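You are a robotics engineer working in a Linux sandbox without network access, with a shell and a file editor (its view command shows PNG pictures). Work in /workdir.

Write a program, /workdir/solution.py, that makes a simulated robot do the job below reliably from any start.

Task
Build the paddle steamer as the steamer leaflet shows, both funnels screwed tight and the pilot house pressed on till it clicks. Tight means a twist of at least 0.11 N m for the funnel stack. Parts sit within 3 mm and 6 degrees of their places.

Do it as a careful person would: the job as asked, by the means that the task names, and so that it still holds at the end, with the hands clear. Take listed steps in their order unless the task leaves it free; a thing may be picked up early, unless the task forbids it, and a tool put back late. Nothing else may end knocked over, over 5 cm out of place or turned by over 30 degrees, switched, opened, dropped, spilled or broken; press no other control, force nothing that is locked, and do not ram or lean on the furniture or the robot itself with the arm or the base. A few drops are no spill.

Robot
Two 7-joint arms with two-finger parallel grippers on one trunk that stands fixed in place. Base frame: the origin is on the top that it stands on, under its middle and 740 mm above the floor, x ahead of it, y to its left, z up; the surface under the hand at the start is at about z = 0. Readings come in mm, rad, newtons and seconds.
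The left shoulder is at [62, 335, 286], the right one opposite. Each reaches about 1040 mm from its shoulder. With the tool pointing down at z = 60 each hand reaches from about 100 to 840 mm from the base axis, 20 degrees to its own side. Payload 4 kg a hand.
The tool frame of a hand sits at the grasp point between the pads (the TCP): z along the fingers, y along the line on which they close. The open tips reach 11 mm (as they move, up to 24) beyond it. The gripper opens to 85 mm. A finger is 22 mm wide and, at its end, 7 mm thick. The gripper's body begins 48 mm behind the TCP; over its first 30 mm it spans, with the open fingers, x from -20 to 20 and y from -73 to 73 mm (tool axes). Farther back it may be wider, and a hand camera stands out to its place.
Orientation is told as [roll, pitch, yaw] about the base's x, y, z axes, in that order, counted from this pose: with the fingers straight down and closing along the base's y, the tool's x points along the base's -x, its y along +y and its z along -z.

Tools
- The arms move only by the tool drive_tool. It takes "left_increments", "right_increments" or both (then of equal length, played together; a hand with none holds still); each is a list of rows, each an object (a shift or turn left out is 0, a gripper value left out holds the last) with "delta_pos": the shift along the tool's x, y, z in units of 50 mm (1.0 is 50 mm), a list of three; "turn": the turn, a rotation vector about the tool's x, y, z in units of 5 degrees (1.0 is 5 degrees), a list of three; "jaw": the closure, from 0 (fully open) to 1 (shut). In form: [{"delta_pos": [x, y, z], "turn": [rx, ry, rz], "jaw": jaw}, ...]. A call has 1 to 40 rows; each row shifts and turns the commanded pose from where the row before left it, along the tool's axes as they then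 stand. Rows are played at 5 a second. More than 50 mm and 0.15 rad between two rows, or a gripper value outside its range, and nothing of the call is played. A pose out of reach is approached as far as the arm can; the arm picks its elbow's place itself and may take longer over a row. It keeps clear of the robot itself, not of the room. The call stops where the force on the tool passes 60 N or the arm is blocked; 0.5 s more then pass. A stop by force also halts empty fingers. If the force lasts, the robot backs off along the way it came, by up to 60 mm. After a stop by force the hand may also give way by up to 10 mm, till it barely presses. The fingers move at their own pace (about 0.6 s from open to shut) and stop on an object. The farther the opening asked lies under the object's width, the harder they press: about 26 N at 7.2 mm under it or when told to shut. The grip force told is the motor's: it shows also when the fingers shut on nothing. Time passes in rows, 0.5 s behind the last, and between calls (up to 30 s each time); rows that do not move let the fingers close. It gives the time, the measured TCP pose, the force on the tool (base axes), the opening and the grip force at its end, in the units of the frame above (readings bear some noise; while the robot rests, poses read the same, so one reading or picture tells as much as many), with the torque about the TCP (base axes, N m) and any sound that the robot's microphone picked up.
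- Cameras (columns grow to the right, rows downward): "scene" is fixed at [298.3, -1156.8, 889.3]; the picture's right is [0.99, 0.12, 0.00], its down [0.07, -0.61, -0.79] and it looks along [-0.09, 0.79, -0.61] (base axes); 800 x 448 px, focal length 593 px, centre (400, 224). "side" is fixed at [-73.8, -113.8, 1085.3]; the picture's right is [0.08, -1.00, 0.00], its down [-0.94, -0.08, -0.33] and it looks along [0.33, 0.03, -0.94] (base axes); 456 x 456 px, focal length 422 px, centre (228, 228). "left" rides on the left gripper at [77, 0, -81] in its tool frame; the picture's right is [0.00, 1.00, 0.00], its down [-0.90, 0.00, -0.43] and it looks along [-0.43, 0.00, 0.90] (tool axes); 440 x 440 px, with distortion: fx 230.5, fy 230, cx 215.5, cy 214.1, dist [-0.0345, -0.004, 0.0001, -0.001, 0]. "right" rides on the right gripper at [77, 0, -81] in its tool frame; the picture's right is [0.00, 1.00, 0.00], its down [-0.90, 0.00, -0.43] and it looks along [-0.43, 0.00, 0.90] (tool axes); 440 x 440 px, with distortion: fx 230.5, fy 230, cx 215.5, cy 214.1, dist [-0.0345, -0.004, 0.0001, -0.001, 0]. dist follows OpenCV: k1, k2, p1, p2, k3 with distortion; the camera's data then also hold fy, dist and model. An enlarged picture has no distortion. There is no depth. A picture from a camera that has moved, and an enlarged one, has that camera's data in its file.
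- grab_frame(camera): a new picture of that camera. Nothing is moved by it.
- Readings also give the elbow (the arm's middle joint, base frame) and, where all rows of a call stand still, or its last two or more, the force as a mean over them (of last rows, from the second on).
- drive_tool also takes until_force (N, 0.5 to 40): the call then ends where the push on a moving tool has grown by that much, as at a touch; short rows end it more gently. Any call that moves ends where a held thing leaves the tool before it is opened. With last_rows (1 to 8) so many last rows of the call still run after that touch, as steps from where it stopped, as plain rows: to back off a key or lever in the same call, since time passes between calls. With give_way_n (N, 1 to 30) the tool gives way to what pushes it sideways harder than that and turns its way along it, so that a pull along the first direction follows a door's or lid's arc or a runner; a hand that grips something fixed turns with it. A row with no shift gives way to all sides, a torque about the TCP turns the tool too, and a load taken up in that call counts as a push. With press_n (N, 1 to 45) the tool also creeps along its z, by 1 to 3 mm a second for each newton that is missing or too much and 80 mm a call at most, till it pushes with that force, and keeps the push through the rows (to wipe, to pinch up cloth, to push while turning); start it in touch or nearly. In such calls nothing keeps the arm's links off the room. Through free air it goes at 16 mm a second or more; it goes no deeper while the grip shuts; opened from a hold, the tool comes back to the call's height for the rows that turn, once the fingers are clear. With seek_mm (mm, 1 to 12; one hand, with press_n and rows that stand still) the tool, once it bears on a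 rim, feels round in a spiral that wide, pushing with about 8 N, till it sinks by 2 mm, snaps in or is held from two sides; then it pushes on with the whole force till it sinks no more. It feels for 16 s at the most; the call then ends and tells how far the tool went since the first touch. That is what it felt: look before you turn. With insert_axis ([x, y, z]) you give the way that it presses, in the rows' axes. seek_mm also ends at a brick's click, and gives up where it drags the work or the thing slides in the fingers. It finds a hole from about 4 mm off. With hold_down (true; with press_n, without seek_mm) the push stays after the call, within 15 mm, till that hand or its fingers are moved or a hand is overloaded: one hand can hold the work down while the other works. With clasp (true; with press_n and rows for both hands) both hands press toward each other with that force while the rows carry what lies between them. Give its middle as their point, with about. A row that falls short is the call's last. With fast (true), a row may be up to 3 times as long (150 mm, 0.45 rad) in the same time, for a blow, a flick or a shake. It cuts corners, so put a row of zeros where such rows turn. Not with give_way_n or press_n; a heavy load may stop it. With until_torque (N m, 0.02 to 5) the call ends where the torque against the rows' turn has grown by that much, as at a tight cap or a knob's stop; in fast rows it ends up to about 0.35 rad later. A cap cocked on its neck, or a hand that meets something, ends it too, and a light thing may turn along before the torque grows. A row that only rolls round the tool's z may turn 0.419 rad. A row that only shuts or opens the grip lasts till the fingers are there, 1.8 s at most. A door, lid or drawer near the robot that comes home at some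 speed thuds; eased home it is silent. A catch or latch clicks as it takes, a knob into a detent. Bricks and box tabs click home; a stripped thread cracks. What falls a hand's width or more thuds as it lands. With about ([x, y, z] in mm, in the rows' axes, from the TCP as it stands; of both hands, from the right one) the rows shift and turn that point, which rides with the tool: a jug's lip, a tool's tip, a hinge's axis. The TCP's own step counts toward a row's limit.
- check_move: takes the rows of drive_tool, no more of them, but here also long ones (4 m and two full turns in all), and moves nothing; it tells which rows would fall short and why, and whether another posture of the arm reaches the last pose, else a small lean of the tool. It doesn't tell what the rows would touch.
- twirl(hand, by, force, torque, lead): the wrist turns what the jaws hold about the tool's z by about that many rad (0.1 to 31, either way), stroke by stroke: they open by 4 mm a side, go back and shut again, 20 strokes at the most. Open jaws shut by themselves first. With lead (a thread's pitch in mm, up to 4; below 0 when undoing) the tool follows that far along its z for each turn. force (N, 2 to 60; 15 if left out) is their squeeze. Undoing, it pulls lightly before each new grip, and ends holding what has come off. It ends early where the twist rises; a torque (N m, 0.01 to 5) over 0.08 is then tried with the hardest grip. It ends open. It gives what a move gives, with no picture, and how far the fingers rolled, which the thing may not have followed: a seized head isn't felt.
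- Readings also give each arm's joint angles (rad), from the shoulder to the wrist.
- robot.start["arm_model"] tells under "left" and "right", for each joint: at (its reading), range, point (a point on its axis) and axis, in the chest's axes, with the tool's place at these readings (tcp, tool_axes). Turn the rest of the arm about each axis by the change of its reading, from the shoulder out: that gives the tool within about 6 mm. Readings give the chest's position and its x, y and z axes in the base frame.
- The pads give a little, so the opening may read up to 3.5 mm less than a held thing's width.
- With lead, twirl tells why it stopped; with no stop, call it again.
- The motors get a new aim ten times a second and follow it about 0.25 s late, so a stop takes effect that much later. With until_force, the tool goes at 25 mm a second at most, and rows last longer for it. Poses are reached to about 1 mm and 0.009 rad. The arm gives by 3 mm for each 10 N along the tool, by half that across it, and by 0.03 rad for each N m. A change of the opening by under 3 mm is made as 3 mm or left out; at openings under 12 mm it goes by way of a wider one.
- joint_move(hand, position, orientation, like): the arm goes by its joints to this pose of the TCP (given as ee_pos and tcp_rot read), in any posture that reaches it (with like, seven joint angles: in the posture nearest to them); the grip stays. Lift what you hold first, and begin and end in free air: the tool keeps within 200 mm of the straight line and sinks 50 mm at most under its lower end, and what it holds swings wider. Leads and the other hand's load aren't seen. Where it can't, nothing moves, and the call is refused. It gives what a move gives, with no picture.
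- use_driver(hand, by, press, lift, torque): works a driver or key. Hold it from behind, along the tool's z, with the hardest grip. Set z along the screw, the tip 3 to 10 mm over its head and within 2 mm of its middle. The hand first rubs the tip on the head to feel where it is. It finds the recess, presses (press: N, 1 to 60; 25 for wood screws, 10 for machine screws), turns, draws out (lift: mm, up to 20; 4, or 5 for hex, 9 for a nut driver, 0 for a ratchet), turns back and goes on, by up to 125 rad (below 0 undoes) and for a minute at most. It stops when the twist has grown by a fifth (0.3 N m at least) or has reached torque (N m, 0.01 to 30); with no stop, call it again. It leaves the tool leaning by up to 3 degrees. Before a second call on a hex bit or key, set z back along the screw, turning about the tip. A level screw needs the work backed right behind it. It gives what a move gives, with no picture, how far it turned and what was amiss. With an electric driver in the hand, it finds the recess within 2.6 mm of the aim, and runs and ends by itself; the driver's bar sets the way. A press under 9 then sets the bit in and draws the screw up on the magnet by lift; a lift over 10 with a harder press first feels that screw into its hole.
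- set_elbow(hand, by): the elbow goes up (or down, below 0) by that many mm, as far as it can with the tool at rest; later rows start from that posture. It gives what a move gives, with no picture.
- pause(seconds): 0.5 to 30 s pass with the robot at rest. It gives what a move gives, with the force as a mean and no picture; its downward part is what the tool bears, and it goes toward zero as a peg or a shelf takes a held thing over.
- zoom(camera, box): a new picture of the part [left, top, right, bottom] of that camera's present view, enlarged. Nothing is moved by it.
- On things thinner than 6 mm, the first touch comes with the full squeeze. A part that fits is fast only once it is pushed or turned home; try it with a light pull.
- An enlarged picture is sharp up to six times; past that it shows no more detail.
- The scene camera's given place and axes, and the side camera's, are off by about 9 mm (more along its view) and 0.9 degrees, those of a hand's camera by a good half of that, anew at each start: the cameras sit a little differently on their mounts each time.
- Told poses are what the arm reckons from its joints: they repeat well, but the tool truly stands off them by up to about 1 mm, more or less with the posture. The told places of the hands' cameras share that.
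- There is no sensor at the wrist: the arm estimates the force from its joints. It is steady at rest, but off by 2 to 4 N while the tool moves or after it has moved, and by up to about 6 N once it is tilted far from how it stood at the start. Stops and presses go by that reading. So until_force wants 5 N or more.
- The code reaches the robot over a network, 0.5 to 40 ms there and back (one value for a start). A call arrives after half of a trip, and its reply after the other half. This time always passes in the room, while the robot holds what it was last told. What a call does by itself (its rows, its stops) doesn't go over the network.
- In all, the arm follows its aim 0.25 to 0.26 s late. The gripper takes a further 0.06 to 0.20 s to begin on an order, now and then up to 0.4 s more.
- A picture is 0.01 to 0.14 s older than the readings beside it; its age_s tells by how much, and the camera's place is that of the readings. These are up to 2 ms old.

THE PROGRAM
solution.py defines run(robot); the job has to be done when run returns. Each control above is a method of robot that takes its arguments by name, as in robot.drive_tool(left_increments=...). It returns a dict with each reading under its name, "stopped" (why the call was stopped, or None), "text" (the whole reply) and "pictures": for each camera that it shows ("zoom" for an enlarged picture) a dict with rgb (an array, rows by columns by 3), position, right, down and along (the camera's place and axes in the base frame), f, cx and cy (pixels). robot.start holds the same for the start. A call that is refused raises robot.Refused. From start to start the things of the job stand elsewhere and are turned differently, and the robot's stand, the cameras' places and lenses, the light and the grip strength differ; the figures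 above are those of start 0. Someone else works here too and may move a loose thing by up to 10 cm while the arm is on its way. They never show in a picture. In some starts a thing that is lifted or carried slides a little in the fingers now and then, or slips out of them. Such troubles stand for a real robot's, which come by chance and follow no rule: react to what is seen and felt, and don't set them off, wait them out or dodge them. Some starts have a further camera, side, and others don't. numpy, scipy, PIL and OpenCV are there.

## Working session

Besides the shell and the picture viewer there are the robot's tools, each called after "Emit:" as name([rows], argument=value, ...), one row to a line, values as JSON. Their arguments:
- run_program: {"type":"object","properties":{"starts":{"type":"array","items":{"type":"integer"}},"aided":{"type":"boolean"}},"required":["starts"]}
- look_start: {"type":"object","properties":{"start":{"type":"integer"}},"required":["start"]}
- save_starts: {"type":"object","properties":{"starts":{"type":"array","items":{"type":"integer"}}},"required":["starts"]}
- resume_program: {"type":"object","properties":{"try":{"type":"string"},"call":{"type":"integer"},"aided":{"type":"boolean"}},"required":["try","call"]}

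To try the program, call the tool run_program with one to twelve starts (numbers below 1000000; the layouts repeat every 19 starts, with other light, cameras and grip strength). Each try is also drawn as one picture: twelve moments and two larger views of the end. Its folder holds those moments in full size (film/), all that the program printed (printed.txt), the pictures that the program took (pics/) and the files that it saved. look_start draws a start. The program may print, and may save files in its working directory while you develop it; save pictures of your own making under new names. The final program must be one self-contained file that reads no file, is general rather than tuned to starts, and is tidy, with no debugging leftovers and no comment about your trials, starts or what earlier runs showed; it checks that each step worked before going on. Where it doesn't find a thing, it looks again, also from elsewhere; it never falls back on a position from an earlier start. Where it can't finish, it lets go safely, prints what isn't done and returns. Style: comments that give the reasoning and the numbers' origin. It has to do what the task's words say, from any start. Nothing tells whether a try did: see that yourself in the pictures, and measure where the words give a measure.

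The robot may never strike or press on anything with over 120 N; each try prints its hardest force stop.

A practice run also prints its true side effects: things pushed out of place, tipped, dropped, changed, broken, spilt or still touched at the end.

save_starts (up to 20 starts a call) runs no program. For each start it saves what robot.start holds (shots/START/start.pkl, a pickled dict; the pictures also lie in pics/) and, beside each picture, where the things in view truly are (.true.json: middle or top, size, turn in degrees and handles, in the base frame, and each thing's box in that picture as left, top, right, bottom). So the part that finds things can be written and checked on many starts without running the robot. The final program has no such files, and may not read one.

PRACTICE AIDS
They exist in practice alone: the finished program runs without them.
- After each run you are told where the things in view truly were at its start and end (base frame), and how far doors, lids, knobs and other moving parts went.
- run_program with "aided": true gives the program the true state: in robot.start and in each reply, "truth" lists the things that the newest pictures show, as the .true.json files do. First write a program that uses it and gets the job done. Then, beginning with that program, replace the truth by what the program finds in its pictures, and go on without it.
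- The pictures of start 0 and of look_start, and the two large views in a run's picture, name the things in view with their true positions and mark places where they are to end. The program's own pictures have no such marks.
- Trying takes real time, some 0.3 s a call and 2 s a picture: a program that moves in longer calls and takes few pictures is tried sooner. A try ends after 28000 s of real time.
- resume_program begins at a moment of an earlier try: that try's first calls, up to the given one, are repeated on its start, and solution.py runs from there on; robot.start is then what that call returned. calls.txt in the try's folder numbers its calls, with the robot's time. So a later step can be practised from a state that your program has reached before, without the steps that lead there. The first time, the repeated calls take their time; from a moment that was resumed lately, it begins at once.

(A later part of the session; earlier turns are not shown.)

```bash
cd /workdir; cat src/i_build.py
```

```text
# ----------------------------------------------------------------------------------------------
# Handling: taking a part, and putting it down on the table or on its seat.
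# ----------------------------------------------------------------------------------------------

TOUCH = 8.0  # N; the force reading is off by up to 4 N in motion


class Handler(Scout):

    def over(self, arm, tools, width, costs=0.0, but=None):
        """Goes high over the best of these tool poses, in a posture that serves for the stroke down to it."""
        if not len(tools):
            raise NoWay("the part is held the wrong way for that")
        q, more = stroke_costs(arm, tools, np.full(len(tools), width), self.solids(arm, but), self.top)
        return self.go(arm, risen(tools, arm.balls, self.top), costs + more + slant_cost(tools), q)

    def lower(self, arm, tool, gap=None):
        """Over a tool pose and down to it, through what should be free air. Close to its own shoulder the arm
        feels up to 15 N that aren't there, so a stop counts only if a firmer try ends at the same height."""
        last, force = np.inf, 1.5 * TOUCH
        while self.drive(arm, pose([*tool[:2, 3], arm.aim[2, 3]], tool[:3, :3]), tool, step=5, gap=gap,
                         until_force=force):
            if last - arm.tool[2, 3] < 2:
                raise Trouble(f"the {arm.name} hand met something on its way down")
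            last, force = arm.tool[2, 3], 2.5 * TOUCH

    def confirm(self, thing, views, fresh, sure=True):
        """Brings a thing's pose up to date with fresh views, which join the earlier ones unless it has been
        moved since. If it can't be made out any more, it is lost, or (not sure) taken to be in the dark."""
        kind, others = self.guise(thing)
        shape, others = kind.shape, solids_of(others)
        if paint_seen(shape, thing.pose, fresh, others)[0].sum() < 0.03 * shape.areas.sum():
            return  # it is hidden
        turns = kind.alike[:1 if thing is self.hull else None]
        if views:
            self.track(thing, views + fresh, 4, turns)
            if fit(shape, thing.pose, fresh, 0.9, others, belief(thing.pose, 0.2, 0.002))[1] > 0.45:
                return views.extend(fresh)
        if sure:
            if not self.track(thing, fresh, 6, turns):
                thing.lost = True
                raise Trouble(f"the {thing.kind.name} is not where it was")
            views[:] = fresh

    def reach(self, plan):
        """Brings the open jaws round a thing. It is looked at from high up, from just over it and from
        between the jaws, as it may be moved at any time."""
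        arm, thing, planned, views = plan.arm, plan.thing, plan.thing.pose, []
        self.over(arm, planned[None] @ plan.tool, plan.width, but=thing)
        for stage in range(3):
            self.confirm(thing, views, self.snap(arm, thing.corners, 8 if stage else 20), stage < 2)
            thing.pose = nearest(thing.kind, thing.pose, planned)
            tool, change = thing.pose @ plan.tool, difference(thing.pose, planned)
            gap, cost = opening(tool[None], plan.width, self.solids(arm, thing))
            if norm(change[:3]) > 20 or norm(change[3:]) > 0.2 or cost[0] == np.inf:
                raise Trouble(f"the {thing.kind.name} lies otherwise than was thought")
            if stage == 0:
                self.lower(arm, risen(tool, hand_balls(gap[0]), thing.corners[:, 2].max() + 12 - HEADROOM), gap=gap[0])
            elif norm(difference(tool, arm.aim)[:3]) > 1.5:
                self.lower(arm, tool, gap=gap[0])

    def pick_up(self, plan):
        arm, thing = plan.arm, plan.thing
        self.reach(plan)
        gap = arm.gap
        self.jaws(arm, 0)
        if not max(plan.width - 5, 1) < arm.gap < plan.width + 2:  # the pads give by up to 3.5 mm
            self.jaws(arm, gap)
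            raise Trouble(f"the jaws did not close well on the {thing.kind.name}")
        arm.held, arm.grip, arm.width = thing, inverse(arm.tool) @ thing.pose, plan.width
        self.check_grip(arm)
        self.drive(arm, shifted(arm.aim, 15 * Z), step=5)
        self.rise(arm)

    def check_grip(self, arm):
        """Measures how the part sits in the hand. Across the pads it goes with the fingers. One view can't tell
        its distance well, so along the pads the old grip stands unless the part has plainly slid (most likely
        downwards) or swung."""
        shape, old, axes = arm.held.kind.shape, arm.tool @ arm.grip, arm.tool[:3, :3]
        views = self.snap(arm, apply(old, shape.corners), 10, held_hides=False)
        pads, others = arm.tool @ pose((tip_reach(arm.width) - 8) * Z), solids_of(self.standing())
        shown = paint_seen(shape, old, views, others)[0].sum() + 1

        def best(T, moves, span, prior):
            found = []
            for start in pads @ pose(moves[:, :3], rot(Y, moves[:, 3])) @ inverse(pads) @ T:
                new, share = fit(shape, start, views, span, others, prior)
                change = difference(new @ inverse(T) @ pads, pads) / [2.5, 2.5, 5, 0.12, 0.12, 0.12]
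                # A pose that would hide most of the part fits anything, so that counts against it.
                share *= min(1, 0.3 + paint_seen(shape, new, views, others)[0].sum() / shown)
                found.append(Sighting(share - 0.01 * change @ change, new))
            return better(*found)

        merit, T = best(old, np.outer([0, -1.5, 1.5], [0, 1, 0, 0]), 1.5, belief(old, [0.6, 2, 0.6], 0.02, axes))
        if merit < 0.9:
            moves = np.array([(0, 0, slide, turn) for slide in range(-8, 13, 4) for turn in (0, -0.2, 0.2)])
            prior = belief(T, [2, 2, 4], 0.1)[1] + belief(T, [9, 2, 9], [0.02, 9, 0.02], axes)[1]
            T = better(Sighting(merit + 0.06, T), best(T, moves, 2.5, (T, prior))).pose
        arm.grip = inverse(arm.tool) @ T

    def let_go(self, arm, width):
        gap = opening(arm.tool[None], width, self.solids(arm))[0][0]
        thing, arm.held = arm.held, None
        self.put(thing, arm.tool @ arm.grip)
        self.jaws(arm, gap)

    def feel_down(self, arm, tool, entry):
        """Down to 4 mm under a tool pose, or till a touch; gives the height left. A stop comes 0.25 s late,
        so the rows are 1 mm long where a touch is to be expected: round the entry, and at the end."""
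        for _ in range(4):
            heights = [arm.aim[2, 3] - tool[2, 3]]
            while heights[-1] > -4:
                heights.append(heights[-1] - (4 if 7 < heights[-1] < entry - 5 else 1))
            self.drive(arm, *shifted(tool, np.outer(heights, Z)), step=5, until_force=TOUCH)
            left = arm.tool[2, 3] - tool[2, 3]
            if left < 2 or left > heights[0] - 1:  # otherwise the touch may have been a false one
                break
        return left

    def push(self, arm, force, rows, **options):
        """Presses straight down through the rows."""
        self.rows(arm, rows, press_n=force, insert_axis=(-arm.tool[2, :3]).tolist(), **options)
        arm.aim = arm.tool

    def slide(self, plan):
        """Pushes a part along with the shut finger tips, or draws it: they hold it better than the table does."""
        arm, thing, way = plan.arm, plan.thing, plan.goal[:3, 3] - plan.thing.pose[:3, 3]
        self.reach(plan)
        thing.pose, thing.lost = plan.goal, True
        if len(flat_top(thing)):
            self.push(arm, TOUCH, [{}] * 8 + [{"delta_pos": (way @ arm.tool[:3, :3] / 50 / 14).tolist()}] * 14)
        else:
            self.drive(arm, shifted(arm.aim, way), step=5, until_force=2 * TOUCH)
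            self.drive(arm, shifted(arm.aim, -8 * unit(way)))

    def set_down(self, arm, planned=None):
        """Stands the held part where that was planned, else on a free spot: as upright as the grip allows,
        or just as it hangs. If it has slid up between the fingers, their tips touch down first."""
        thing = arm.held

        def landing(goals):
            floors = apply(goals, thing.kind.shape.corners)[..., 2].min(-1)
            return risen(goals @ inverse(arm.grip), finger_balls(arm.width), floors + 1 - HEADROOM)

        choices = (free_places(thing, ups, self.standing(), self.room, self.arms)
                   for ups in (*thing.kind.rests, [-arm.grip[2, :3]]))
        for goals, costs in itertools.chain([] if planned is None else [(planned[None], np.zeros(1))], choices):
            tools = landing(goals)
            keep = (tilt(tools) < 68) & (np.abs(tools[:, 2, 1]) < 0.55)
            costs = costs + self.rng.uniform(0, 1, len(costs))  # a second try is to take another spot
            with contextlib.suppress(NoWay):
                goal = goals[keep][self.over(arm, tools[keep], arm.width, costs[keep])]
                break
        else:
            raise Trouble(f"there is no free place for the {thing.kind.name}")
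        for height in (25, 8):
            self.check_grip(arm)
            self.lower(arm, shifted(landing(goal), height * Z))
        self.feel_down(arm, shifted(landing(goal), -2 * Z), 0)
        self.let_go(arm, 2 * FLAG_TIP if thing.kind is FLAGSTAFF else arm.width)

    def side_look(self, arm, base):
        """The held part hides its seat from right above, so the hand first goes aside for a look."""
        high, posture = arm.aim, arm.joints
        tools = shifted(high, np.concatenate([ANY_TURN[::3, 0] * way for way in (60, 110)]))
        points = base.corners[::3]
        screen, seen = hand_screen(arm.gap) + arm.held.kind.shape.solids.at(arm.grip), []
        for tool in tools:
            p = apply(inverse(tool @ CAMERA_MOUNT), points)
            eye = (tool @ CAMERA_MOUNT)[:3, 3]
            seen.append((~screen.at(tool).hide(eye, points) & (np.abs(p[:, :2]).max(1) < 0.85 * p[:, 2])).mean())
        views = []
        with contextlib.suppress(NoWay):
            self.go(arm, tools, norm(difference(tools, high)[:, :3]) / 100 - 5 * np.array(seen))
            self.confirm(base, views, self.snap(arm, base.corners, 12))
            self.travel(arm, arm.follow(posture, high))
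        return views

    def fit_on(self, arm, seat):
        """Lines the held part up over its seat and lowers it there."""
        thing, kind = arm.held, arm.held.kind
        seats = seat @ kind.seatings
        tools = self.hull.pose @ seats @ inverse(arm.grip)
        keep = (tilt(tools) < 55) & (np.abs(tools[:, 2, 1]) < 0.55)
        # The wrist is wound back for a funnel, whose thread has to take before the fingers first open.
        rolls = np.nan_to_num(arm.solve(tools[keep], np.zeros(keep.sum()))[:, 6]) * arm.roll_sign
        seat = seats[keep][self.over(arm, tools[keep], arm.width, np.abs(rolls + 1.5) * (kind is FUNNEL))]
        views = self.side_look(arm, self.hull)
        for height in (kind.entry + 6, kind.entry + 3):
            self.check_grip(arm)
            self.confirm(self.hull, views, self.snap(arm, self.hull.corners, 8))
            goal = self.hull.pose @ seat
            if kind is HOUSE:  # its peg is on the roof, which has some play on the posts
                roof = next(part for part in self.things if part.kind is ROOF)
                self.track(roof, views + self.snap(arm, roof.corners, 8), 3)
                goal = roof.pose @ inverse(roof.seat) @ seat
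            tool = goal @ inverse(arm.grip)
            self.lower(arm, shifted(tool, height * Z))
        enough = kind.entry - 1.5 if kind is FUNNEL else 2
        left = self.feel_down(arm, tool, kind.entry)
        if left > enough:
            self.push(arm, 10, [{}] * 3, seek_mm=5)
            left = self.feel_down(arm, pose([*arm.aim[:2, 3], tool[2, 3]], tool[:3, :3]), kind.entry)
        self.check_grip(arm)
        if (arm.tool @ arm.grip)[2, 3] - goal[2, 3] > enough + 0.5:
            raise Trouble(f"the {kind.name} stuck over its seat")
        # Across the pads the fingers give; otherwise a funnel has to be on the axis that the wrist turns about.
        if kind is FUNNEL and (abs(apply(arm.grip, 45 * Z[None])[0, 0]) > 2.5 or tilt(arm.grip) > 4.5):
            raise NoWay("the funnel is held off the wrist's axis")


# ----------------------------------------------------------------------------------------------
# Building.
# ----------------------------------------------------------------------------------------------

TIGHT = 0.11  # N m, from the task
SNUG = 0.05  # N m; the steamer's own weight holds it against about 0.12 before it turns on the table


class Builder(Handler):

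    def choose(self, planner, thing, goals, costs, *more):
        """The better arm's plan. Changing arms takes time, so the parked one has to be clearly better."""
        plans = [planner(arm, thing, goals, costs + (np.abs(arm.joints - PARKED).max() < 0.2), self.solids(arm, thing),
                         self.top, self.rng, *more) for arm in self.arms if len(goals)]
        return min(filter(None, plans), key=lambda plan: plan.cost, default=None)

    def onward(self, thing, seat):
        """A plan that stands a part more nearly upright, or else takes it straight to its seat."""
        kind = thing.kind
        rank = rest_of(kind, thing.pose)[0]
        for ups in kind.rests[:rank]:
            if plan := self.choose(best_plan, thing, *free_places(thing, ups, self.standing(), self.room, self.arms)):
                return plan
        goals = self.hull.pose @ seat @ kind.seatings
        most_tilt = 62 if rank else 47, 1 if kind is FUNNEL else 47
        plan = self.choose(best_plan, thing, goals, np.zeros(len(goals)), most_tilt)
        return plan and plan._replace(goal=None)

    def shift(self, thing):
        """Plans that move a part as it lies, each to another place or heading."""
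        thing.pose = tidied(thing.kind, thing.pose)
        ups = thing.kind.rests[rest_of(thing.kind, thing.pose)[0]]
        goals, costs = free_places(thing, ups, self.standing(), self.room, self.arms)
        while plan := self.choose(best_plan, thing, goals, costs):
            yield plan
            change = difference(goals, plan.goal)
            costs = costs + np.where(norm(change[:, 3:]) < 0.8, np.where(norm(change[:, :3]) < 60, np.inf, 1), 0)

    def plan(self, thing, seat):
        """Onward if that can be done. Else the part is first moved to where it can be done, or a loose part
        that is in the way of the fingers is moved off, or it is slid out from where it can't be held."""
        thing.pose = start = tidied(thing.kind, thing.pose)
        if plan := self.onward(thing, seat):
            return plan
        shifts = 0
        for shifts, plan in enumerate(itertools.islice(self.shift(thing), 12), 1):
            thing.pose = tidied(thing.kind, plan.goal)
            helps, thing.pose = self.onward(thing, seat), start
            if helps:
                return plan
        ends = thing.solids + thing.kind.shape.solids.at(self.hull.pose @ seat)
        gaps = {other: ends.clearance(other.corners, reach=80).min() for other in self.standing(thing)
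                if other.kind.pinches and (other.seat is None or other.kind is FLAGSTAFF)}
        for other in (other for other in sorted(gaps, key=gaps.get) if gaps[other] < 80):
            other.lost = True  # to see how it would go without it
            helps, other.lost = self.onward(thing, seat) or (not shifts and any(self.shift(thing))), False
            for plan in self.shift(other) if helps else ():
                other.seat = None
                return plan
        solids = self.room + self.arms[0].column + self.arms[1].column + solids_of(self.standing(thing))
        if plan := not shifts and self.choose(best_slide, thing, *slide_ways(thing, solids)):
            return plan
        thing.lost = True  # perhaps it was not seen rightly
        raise Trouble(f"there is no room to take hold of the {thing.kind.name}")

    def offset(self, thing, seat):
        """How far a part is off its seat: sideways and upwards in mm, leaning and turned in degrees.
        The wheel is free to spin."""
        change = difference(nearest(thing.kind, inverse(self.hull.pose) @ thing.pose, seat), seat)
        lean = norm(change[3:5] * [1, thing.kind is not WHEEL])
        return norm(change[:2]), change[2], np.degrees(lean), np.degrees(abs(change[5]))

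    def in_place(self, thing, seat, height=2.5):
        """Within the task's 3 mm and 6 degrees, less a little for the error of the fit. What has clicked
        can't be bettered, so it is given all of that."""
        aside, up, lean, turn = self.offset(thing, seat)
        return not thing.lost and aside < 2.5 and -5 < up < height and lean < 5 and turn < (6 if thing.fast else 4.5)

    def wrench(self, arm, start, degrees):
        """One stroke with the hardest grip, worth about 0.01 N m a degree till the pads slip; gives the twist
        that the funnel then bears. The hand pushes meanwhile, so that the table holds the steamer better than the
        pads do. The torque reading drifts as the arm moves, so the twist is taken from its fall when they open."""
        gap = arm.gap
        for _ in range(2):  # the first move after a push sinks by as much as the arm gave
            arm.aim = arm.tool
            self.drive(arm, start)
        self.jaws(arm, 0)
        self.push(arm, 0.27 * arm.squeeze, [{}] * 4 + [{"turn": [0, 0, degrees / 15]}] * 3 + [{}] * 2)
        loaded = arm.moment[2]
        self.rows(arm, [{"jaw": closure(gap)}] + [{}] * 4)
        arm.aim = arm.tool
        return loaded - arm.moment[2]

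    def tighten(self, arm, funnel):
        """Runs the funnel between the jaws down its thread (three turns), and then wrenches it tight, gently at
        first so as not to strip it. The twist is read to about 0.03 N m, so two strokes have to show that much
        more than is asked, or one stroke three times that much."""
        arm.held, twists = None, [0, 0]
        for _ in range(4):
            reply = self.call(arm, "twirl", hand=arm.name, by=31.0, force=15, torque=SNUG, lead=THREAD_PITCH)
            arm.aim = arm.tool
            start = arm.tool @ pose(axes=rot(Z, min(arm.high[6] - 0.7 - arm.joints[6] * arm.roll_sign, 0)))
            for stroke, degrees in enumerate((6, 6, 12, 12, 12, 12) if reply["stopped"] else ()):
                twists.append(self.wrench(arm, start, degrees))
                funnel.fast = max(sorted(twists)[-2] - 0.03, max(twists) - 0.09) > TIGHT
                if funnel.fast:
                    return
                if stroke > 1 and max(twists[-2:]) < SNUG:  # it is still running down
                    break
        funnel.fast = sorted(twists)[-2] > TIGHT

    def press(self, house):
        """Presses on the house's roof with the shut finger tips, harder and harder till it clicks.
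        In the grip it would slide at about 17 N."""
        tools = pose(apply(house.pose, 30 * Z[None])[0] + tip_reach(0) * Z, ANY_TURN @ TOOL_DOWN)
        for arm in sorted(self.arms, key=lambda arm: norm(arm.tool[:3, 3] - house.middle)):
            with contextlib.suppress(NoWay):
                tool = tools[self.over(arm, tools, 0, but=house)]
                break
        else:
            raise Trouble("neither hand gets over the pilot house")
        self.confirm(self.hull, [], self.snap(arm, self.hull.corners, 8))
        self.inspect(house, self.snap(arm, house.corners, 8))
        if house.lost or norm(house.middle[:2] - tool[:2, 3]) > 4:
            raise Trouble("the pilot house is not where it was")
        self.lower(arm, shifted(tool, 8 * Z), gap=0)
        self.feel_down(arm, tool, 0)
        for force in (15, 25, 35, 45):
            self.push(arm, force, [{}] * 6)
            if self.clicked:
                break
        else:  # the reading may be 4 N too high, and press_n goes no higher; the arm gives by 3 mm for 10 N
            self.drive(arm, shifted(arm.aim, -16 * Z), step=1)
        house.fast = self.clicked
        self.drive(arm, shifted(arm.aim, 40 * Z), gap=40)
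        return arm

    def inspect(self, thing, views):
        """Fits a part that should be on its seat. The wheel may have spun."""
        kind, others = thing.kind, solids_of(self.standing(thing))
        starts = thing.pose @ kind.alike[:None if kind is WHEEL else 1]
        merit, T = better(*(sighting(kind, *fit(kind.shape, start, views, span, others, belief(start, 1.5, 0.04)), views, others)
                            for start in starts for span in (3, 1.5)))
        thing.pose, thing.lost = T if merit else thing.pose, not merit

    def examine(self, parts, views=()):
        """Fits the steamer, which may have been moved, and these parts on it."""
        def look():
            return self.two_views(np.mean([part.middle for part in parts], 0), 230, max(60, 20 + parts[0].kind.shape.radius))

        views = views or look()
        try:
            self.confirm(self.hull, [], views)
        except Trouble:
            self.regain(self.hull)
            views = look()
        for part in parts:
            self.inspect(part, views)

    def look_over(self, arm, thing):
        """Looks at a part that has just been let go, from where the hand is and from higher up."""
        views = self.snap(arm, thing.corners, 8)
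        self.rise(arm)
        self.examine([thing], views + self.snap(arm, thing.corners, 8) + self.snap(arm, self.hull.corners, 8))

    def advance(self, thing, seat, give_up_grip):
        """Takes one part a stage further towards being built in."""
        kind, arm = thing.kind, next((arm for arm in self.arms if arm.held), None)
        guided = not arm and self.in_place(thing, seat, kind.entry)
        if arm and (give_up_grip or arm.held is not thing):
            return self.set_down(arm)
        if thing.fast:  # it must not be pulled at; it can only have been seen wrongly
            thing.lost = True
            return None
        if kind is HOUSE and guided:
            return self.look_over(self.press(thing), thing)
        if not arm:
            plan = self.plan(thing, seat)
            arm, self.clicked = plan.arm, False
            arm.tried.append(plan.thing.pose @ plan.tool)
            if not plan.width:
                return self.slide(plan)
            if kind is FUNNEL and guided and plan.goal is None:
                self.reach(plan)
            else:
                self.pick_up(plan)
            if plan.goal is not None:
                return self.set_down(arm, plan.goal)
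        if arm.held:
            self.fit_on(arm, seat)
        if kind is FUNNEL:
            thing.pose = self.hull.pose @ seat
            self.tighten(arm, thing)
        else:
            thing.fast = kind is HOUSE and self.clicked
            self.let_go(arm, arm.width)
        return self.look_over(arm, thing)

    def build_in(self, kind, seat):
        """One step of the leaflet. Whatever goes wrong, it goes on from where the part then is.
        Tells whether anything had to be looked for."""
        thing = min((thing for thing in self.things if thing.kind is kind and thing.seat is None), key=lambda t: t.lost)
        misses, sought = 0, False
        for _ in range(30):
            try:
                held = any(arm.held for arm in self.arms)
                thing.lost |= misses > 2 and not held  # it may have been seen wrongly
                for lost in (self.hull, thing):
                    if lost.lost:
                        sought, misses = True, misses * held
                        self.regain(lost)
                if not held and self.in_place(thing, seat) and thing.fast == (kind in (FUNNEL, HOUSE)):
                    thing.seat = seat
                    self.put(self.hull, self.hull.pose)
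                    return sought
                self.advance(thing, seat, misses > 2)
                misses = 0
            except NoWay:
                misses = 3
            except Trouble:
                misses += 1
        raise Trouble(f"the {kind.name} could not be built in")

    def steps_left(self):
        return [(kind, seat) for kind, seat in STEPS if not any(part.seat is seat for part in self.things)]

    def review(self):
        """The barrels, the wheel and the flagstaff only lie in their seats, and may have been jogged out."""
        for kinds in ((WHEEL,), (BARREL, FLAGSTAFF)):
            if parts := [thing for thing in self.things if thing.kind in kinds and thing.seat is not None]:
                self.examine(parts)
            for part in parts:
                if not self.in_place(part, part.seat):
                    part.seat = None

    def build(self):
        """Always takes the first step that is still open. The steamer is looked over at the end, and
        whenever a part may have fallen on it."""
        for _ in range(len(STEPS) + 6):
            if self.build_in(*self.steps_left()[0]) or not self.steps_left():
                self.review()
            if not self.steps_left():
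                return
        raise Trouble("parts keep coming out of their seats")

    def clear_away(self):
        """Puts down what a hand still holds, and takes both hands out of the way."""
        for arm in self.arms:
            for _ in range(3):
                with contextlib.suppress(Trouble):
                    if arm.held:
                        self.set_down(arm)
                    self.park(arm)


def run(robot):
    builder = Builder(robot)
    try:
        builder.survey()
        builder.build()
    except Trouble as trouble:
        print(f"Stopped: {trouble}. Not built in: {', '.join(kind.name for kind, _ in builder.steps_left())}.")
    builder.clear_away()
```

```bash
cd /workdir; cat src/a_geometry.py src/b_shape.py
```

```text
import collections
import contextlib
import copy
import functools
import itertools

import cv2
import numpy as np
from scipy import ndimage
from scipy.spatial.transform import Rotation

X, Y, Z = np.eye(3)
rad = np.radians


# ----------------------------------------------------------------------------------------------
# Geometry. Lengths are in mm; a pose is a 4 x 4 matrix, and most helpers take stacks of them.
# ----------------------------------------------------------------------------------------------

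def norm(v):
    return np.linalg.norm(v, axis=-1)


def unit(v):
    return v / np.maximum(norm(v), 1e-9)[..., None]


def wrap(angle):
    return (angle + np.pi) % (2 * np.pi) - np.pi


def rot(axis, angle):
    """Rotation matrices about one axis."""
    k = np.cross(np.eye(3), unit(np.asarray(axis, float)))
    angle = np.asarray(angle, float)[..., None, None]
    return np.eye(3) + np.sin(angle) * k + (1 - np.cos(angle)) * (k @ k)


def pose(position=(0, 0, 0), axes=np.eye(3)):
    position, axes = np.asarray(position, float), np.asarray(axes, float)
    out = np.zeros(np.broadcast_shapes(position.shape[:-1], axes.shape[:-2]) + (4, 4))
    out[..., :3, :3], out[..., :3, 3], out[..., 3, 3] = axes, position, 1
    return out


def inverse(T):
    return np.linalg.inv(T)


def apply(T, points):
    return points @ np.swapaxes(T[..., :3, :3], -1, -2) + T[..., None, :3, 3]


def shifted(T, offset):
    return pose(offset) @ T


def nudged(T, step):
    """T moved by step[:3] and turned about its own origin by the rotation vector step[3:]."""
    return pose(T[..., :3, 3] + step[..., :3], Rotation.from_rotvec(step[..., 3:]).as_matrix() @ T[..., :3, :3])


def difference(A, B):
    """The step that nudges B onto A."""
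    turn = Rotation.from_matrix(A[..., :3, :3] @ np.swapaxes(B[..., :3, :3], -1, -2)).as_rotvec()
    return np.concatenate([A[..., :3, 3] - B[..., :3, 3], turn], -1)


def swing(a, b):
    """The smallest rotation that turns the direction a onto b."""
    axis = np.cross(a, b)
    return rot(axis if norm(axis) > 1e-6 else np.cross(a, [0.6, 0.8, 0.1]), np.arctan2(norm(axis), np.dot(a, b)))


def degrees_between(a, b):
    return np.degrees(np.arccos(np.clip(np.sum(unit(a) * unit(b), -1), -1, 1)))


class Solids:
    """A set of boxes and (elliptic) cylinders, for clearances and for lines of sight."""

    def __init__(self, poses=(), halves=(), round_=()):
        self.poses = np.reshape(np.array(poses, float), (-1, 4, 4))
        self.halves = np.reshape(np.array(halves, float), (-1, 3))
        self.round = np.array(round_, bool)

    def __add__(self, other):
        return Solids(np.concatenate([self.poses, other.poses]), np.concatenate([self.halves, other.halves]),
                      np.concatenate([self.round, other.round]))

    def at(self, T):
        return Solids(T @ self.poses, self.halves, self.round)

    def only(self, keep):
        return Solids(self.poses[keep], self.halves[keep], self.round[keep])

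    def local(self, points):
        """The points in each solid's own frame: (..., solids, 3)."""
        axes = self.poses[:, :3, :3]
        flat = points @ axes.transpose(1, 0, 2).reshape(3, -1)
        return flat.reshape(points.shape[:-1] + (len(axes), 3)) - np.einsum('si,sij->sj', self.poses[:, :3, 3], axes)

    def distances(self, points):
        """Signed distance of each point from each solid."""
        p = np.abs(self.local(points))
        x, y, z = np.moveaxis(p - self.halves, -1, 0)
        a, b = self.halves[:, 0], self.halves[:, 1]
        u, v = p[..., 0] / a, p[..., 1] / b + 1e-9
        size = np.hypot(u, v)
        side = np.where(self.round, size * (size - 1) / np.hypot(u / a, v / b),
                        np.hypot(np.maximum(x, 0), np.maximum(y, 0)) + np.minimum(np.maximum(x, y), 0))
        return np.hypot(np.maximum(side, 0), np.maximum(z, 0)) + np.minimum(np.maximum(side, z), 0)

    def clearance(self, points, radii=0.0, reach=40.0):
        """For each ball its distance from the nearest solid, counted up to reach."""
        flat = points.reshape(-1, 3)
        radii = np.broadcast_to(radii, points.shape[:-1]).ravel()
        best = np.full(len(flat), float(reach))
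        extents = np.einsum('sij,sj->si', np.abs(self.poses[:, :3, :3]), self.halves) + reach
        low, high = (flat - radii[:, None]).T.copy(), (flat + radii[:, None]).T.copy()
        for k, (centre, extent) in enumerate(zip(self.poses[:, :3, 3], extents)):
            near = np.flatnonzero(low[2] < centre[2] + extent[2])
            for i in (0, 1):
                near = near[(low[i, near] < centre[i] + extent[i]) & (high[i, near] > centre[i] - extent[i])]
            if len(near):
                best[near] = np.minimum(best[near], self.only([k]).distances(flat[near])[:, 0] - radii[near])
        return best.reshape(points.shape[:-1])

    def near(self, eye, points):
        """The solids that may lie between the eye and the points, judged by their bounding balls."""
        if not len(points):
            return Solids()
        middle = points.mean(0)
        way, centres = eye - middle, self.poses[:, :3, 3] - middle
        off = centres - np.clip(centres @ way / (way @ way), 0, 1)[:, None] * way
        return self.only(norm(off) < norm(self.halves) + norm(points - middle).max())

    def hide(self, eye, points, shrink=0.0):
        """Which of the points cannot be seen from the eye."""
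        halves = self.halves - shrink
        keep = (halves > 0).all(1)
        solids, halves = self.only(keep), halves[keep]
        start = solids.local(points) / halves
        way = solids.local(eye) / halves - start + 1e-9
        t0, t1 = (-1 - start) / way, (1 - start) / way
        enter, leave = np.minimum(t0, t1), np.maximum(t0, t1)
        a = (way[..., :2] ** 2).sum(-1)
        b = (way[..., :2] * start[..., :2]).sum(-1)
        root = np.sqrt(np.maximum(b * b - a * ((start[..., :2] ** 2).sum(-1) - 1), 0))
        enter = np.maximum(enter.max(-1), np.where(solids.round, (-b - root) / a, 0))
        leave = np.minimum(leave.min(-1), np.where(solids.round, (-b + root) / a, 1))
        return (np.maximum(enter, 0) < np.minimum(leave, 1)).any(-1)


def block(low, high, round_=False):
    low, high = np.array(low, float), np.array(high, float)
    return Solids(pose((low + high) / 2), (high - low) / 2, [round_])


def rod(a, b, radius):
    return Solids(pose((a + b) / 2, swing(Z, unit(b - a))), [radius, radius, norm(b - a) / 2], [True])


# ----------------------------------------------------------------------------------------------
# Shapes. A part is a list of pieces; its edges and its coloured surface follow from that list.
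# ----------------------------------------------------------------------------------------------

class Piece:
    """A box or a cylinder that runs along its own z from z0 to z1. taper scales its top face.
    A piece of paint (a window, the mouth of a hole) shows in pictures but is not in the way."""

    def __init__(self, colour, x, y, z0, z1, half_x, half_y, round_, taper=(1, 1), axes=np.eye(3), paint=False):
        self.colour, self.round, self.paint = colour, round_, paint
        self.pose = pose(axes=axes) @ pose([x, y, (z0 + z1) / 2])
        self.half = np.array([half_x, half_y, (z1 - z0) / 2], float)
        self.taper = np.array(taper, float)
        self.runs_into = {}  # the next sections of a turned part, below (-1) and above (1)

    def at(self, T):
        piece = copy.copy(self)
        piece.pose = T @ self.pose
        return piece

    def section(self, z):
        return self.half[:2] * (1 + (self.taper - 1) * (z[..., None] / self.half[2] + 1) / 2)

    def contains(self, points):
        p = apply(inverse(self.pose), points)
        uv = np.abs(p[:, :2]) / np.maximum(self.section(p[:, 2]), 1e-6)
        return (np.abs(p[:, 2]) < self.half[2]) & ((norm(uv) if self.round else uv.max(1)) < 1)

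    def wall(self, uv, outward, z):
        """Points and normals of the side wall, at the places uv of the unit outline."""
        size = np.maximum(self.section(z), 1e-3)
        flat = unit(outward / size)
        slope = (flat * uv * self.half[:2] * (self.taper - 1)).sum(-1) / (2 * self.half[2])
        return np.c_[uv * size, z], unit(np.c_[flat, -slope])

    def outline(self, step):
        """Places round the unit outline, their outward directions and their spacing in mm."""
        if self.round:
            count = max(12, 4 * round(np.pi * self.half[:2].mean() / 2 / step))
            angle = (np.arange(count) + 0.5) * 2 * np.pi / count
            uv = np.c_[np.cos(angle), np.sin(angle)]
            return uv, uv, norm(uv[:, ::-1] * self.half[:2]) * 2 * np.pi / count
        rows = []
        for axis, sign in itertools.product((0, 1), (-1, 1)):
            along = spread(1, step / self.half[1 - axis])
            outward = sign * np.eye(2)[axis]
            rows += [(*(outward + t * np.eye(2)[1 - axis]), *outward, 2 * self.half[1 - axis] / len(along))
                     for t in along]
        rows = np.array(rows)
        return rows[:, :2], rows[:, 2:4], rows[:, 4]

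    def edges(self, step):
        """Rows of (point, the normals of the two faces that meet there), and which of them are soft:
        mere bends in a turned part, which show only where they form its outline."""
        uv, outward, _ = self.outline(step)
        rows, soft = [], []
        for sign in (-1, 1):
            points, normals = self.wall(uv, outward, np.full(len(uv), sign * self.half[2]))
            other = self.runs_into.get(sign)
            beyond = other.wall(uv, outward, np.zeros(len(uv)))[1] if other else np.tile(sign * Z, (len(uv), 1))
            rows.append(np.stack([points, normals, beyond], 1))
            soft += [bool(other) and other.colour == self.colour] * len(uv)
        if not self.round:
            z = spread(self.half[2], step)
            for corner in itertools.product((-1, 1), (-1, 1)):
                uv = np.tile(corner, (len(z), 1))
                points, first = self.wall(uv, uv * [1, 0], z)
                rows.append(np.stack([points, first, self.wall(uv, uv * [0, 1], z)[1]], 1))
        rows = np.concatenate(rows) @ self.pose[:3, :3].T
        rows[:, 0] += self.pose[:3, 3]
        return rows, np.pad(soft, (0, len(rows) - len(soft)))

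    def surface(self, step):
        """Points, normals and areas that cover the piece."""
        uv, outward, length = self.outline(step)
        levels = spread(self.half[2], step)
        rows = [np.c_[np.hstack(self.wall(uv, outward, np.full(len(uv), z))), length * 2 * self.half[2] / len(levels)]
                for z in levels]
        for sign in (-1, 1):
            size = self.section(np.array(sign * self.half[2]))
            xy = np.array(list(itertools.product(spread(size[0], step), spread(size[1], step))))
            area = 4 * size.prod() / len(xy)
            xy = xy[norm(xy / np.maximum(size, 1e-6)) < (1 if self.round else 2)]
            rows.append(np.c_[xy, np.tile([sign * self.half[2], 0, 0, sign, area], (len(xy), 1))])
        rows = np.concatenate(rows)
        return apply(self.pose, rows[:, :3]), rows[:, 3:6] @ self.pose[:3, :3].T, rows[:, 6]


def spread(half, step):
    """The middles of equal cells, about step long, that fill the range from -half to half."""
    count = max(1, round(2 * half / step))
    return ((np.arange(count) + 0.5) / count * 2 - 1) * half


def box(colour, x0, x1, y0, y1, z0, z1, **more):
    return Piece(colour, (x0 + x1) / 2, (y0 + y1) / 2, z0, z1, abs(x1 - x0) / 2, abs(y1 - y0) / 2, False, **more)


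def turned(colours, profile, x=0, y=0, **more):
    """A part off the lathe, from its (z, radius) profile; in one colour, or with one for each section."""
    pieces = [Piece(colour, x, y, z0, z1, r0, r0, True, (r1 / r0, r1 / r0), **more)
              for colour, (z0, r0), (z1, r1) in zip(np.resize(colours, len(profile)), profile, profile[1:])]
    for below, above in zip(pieces, pieces[1:]):
        below.runs_into[1], above.runs_into[-1] = above, below
    return pieces


class Shape:
    """What the cameras can see of a part, and what is in the way of the hand."""

    def __init__(self, pieces, step):
        self.pieces, self.step = pieces, step
        bodies = [p for p in pieces if not p.paint]
        self.solids = Solids([p.pose for p in bodies], [p.half * [*np.maximum(p.taper, 1), 1] for p in bodies],
                             [p.round for p in bodies])
        self.core = Solids(self.solids.poses, [p.half * [*np.minimum(p.taper, 1), 1] for p in bodies],
                           self.solids.round)
        self.outlines = [(p.colour, p.edges(step)[0][:, 0]) for p in bodies]
        edges, skin = [], []
        for piece in pieces:
            rows, soft = piece.edges(step)
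            p, a, b = rows[:, 0], 0.2 * rows[:, 1], 0.2 * rows[:, 2]
            # No edge shows where a face runs on into another piece of the same colour.
            alike = [other for other in pieces if other is not piece and other.colour == piece.colour]
            seam = self.inside(p + 0.5 * a - 2 * b, alike) | self.inside(p + 0.5 * b - 2 * a, alike)
            keep = ~self.inside(p + a + b, bodies) if piece.paint else soft | ~seam
            edges.append((rows[keep], soft[keep], np.full(keep.sum(), piece.colour)))
            points, normals, areas = piece.surface(2 * step)
            bare = ~self.inside(points + 0.03 * normals, [other for other in pieces if other is not piece])
            skin.append((points[bare], normals[bare], areas[bare], np.full(bare.sum(), piece.colour)))
        self.edges, self.soft, self.edge_colours = map(np.concatenate, zip(*edges))
        self.points, self.normals, self.areas, self.colours = map(np.concatenate, zip(*skin))
        self.corners = self.edges[:, 0]
        self.middle = (self.corners.min(0) + self.corners.max(0)) / 2
        self.radius = norm(self.corners - self.middle).max()
        limbs = [(piece.pose, z, piece.section(z)[0], piece.half[0] * (piece.taper[0] - 1) / (2 * piece.half[2]),
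                  piece.colour) for piece in bodies if piece.round and piece.half[0] == piece.half[1]
                 for z in spread(piece.half[2], step)]
        self.limbs = [np.array(column) for column in zip(*limbs)]

    @staticmethod
    def inside(points, pieces):
        return np.any([np.zeros(len(points), bool)] + [piece.contains(points) for piece in pieces], 0)

    def contour(self, eye):
        """The edges that face an eye (in the part's frame): points, tangents, outward directions
        (zero for a crease between two visible faces) and colours."""
        points, first, second = np.moveaxis(self.edges, 1, 0)
        sight = unit(eye - points)
        facing = np.stack([(first * sight).sum(1), (second * sight).sum(1)])
        outward = (first + second) * (facing.min(0) < 0)[:, None]
        keep = np.where(self.soft, facing.prod(0) < 0, facing.max(0) > 0.12)
        out = [[points[keep]], [unit(np.cross(first, second))[keep]], [outward[keep]], [self.edge_colours[keep]]]
        if self.limbs:
            # The outline of a turned piece lies where its normal is square to the line of sight.
            poses, z, radius, slope, colours = self.limbs
            local = np.einsum('nij,ni->nj', poses[:, :3, :3], eye - poses[:, :3, 3])
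            cosine = (radius - slope * (z - local[:, 2])) / np.maximum(norm(local[:, :2]), 1e-6)
            keep = np.abs(cosine) < 0.9
            for sign in (-1, 1):
                angle = np.arctan2(local[:, 1], local[:, 0]) + sign * np.arccos(np.clip(cosine, -1, 1))
                radial = np.c_[np.cos(angle), np.sin(angle), 0 * angle]
                rows = np.stack([radial * radius[:, None] + z[:, None] * Z, unit(radial * slope[:, None] + Z), radial])
                rows = np.einsum('nij,knj->kni', poses[:, :3, :3], rows)
                rows[0] += poses[:, :3, 3]
                for target, column in zip(out, [*rows, colours]):
                    target.append(column[keep])
        points, tangents, outward, colours = map(np.concatenate, out)
        seen = ~self.core.hide(eye, points, 0.25)
        return points[seen], tangents[seen], outward[seen], colours[seen]
```

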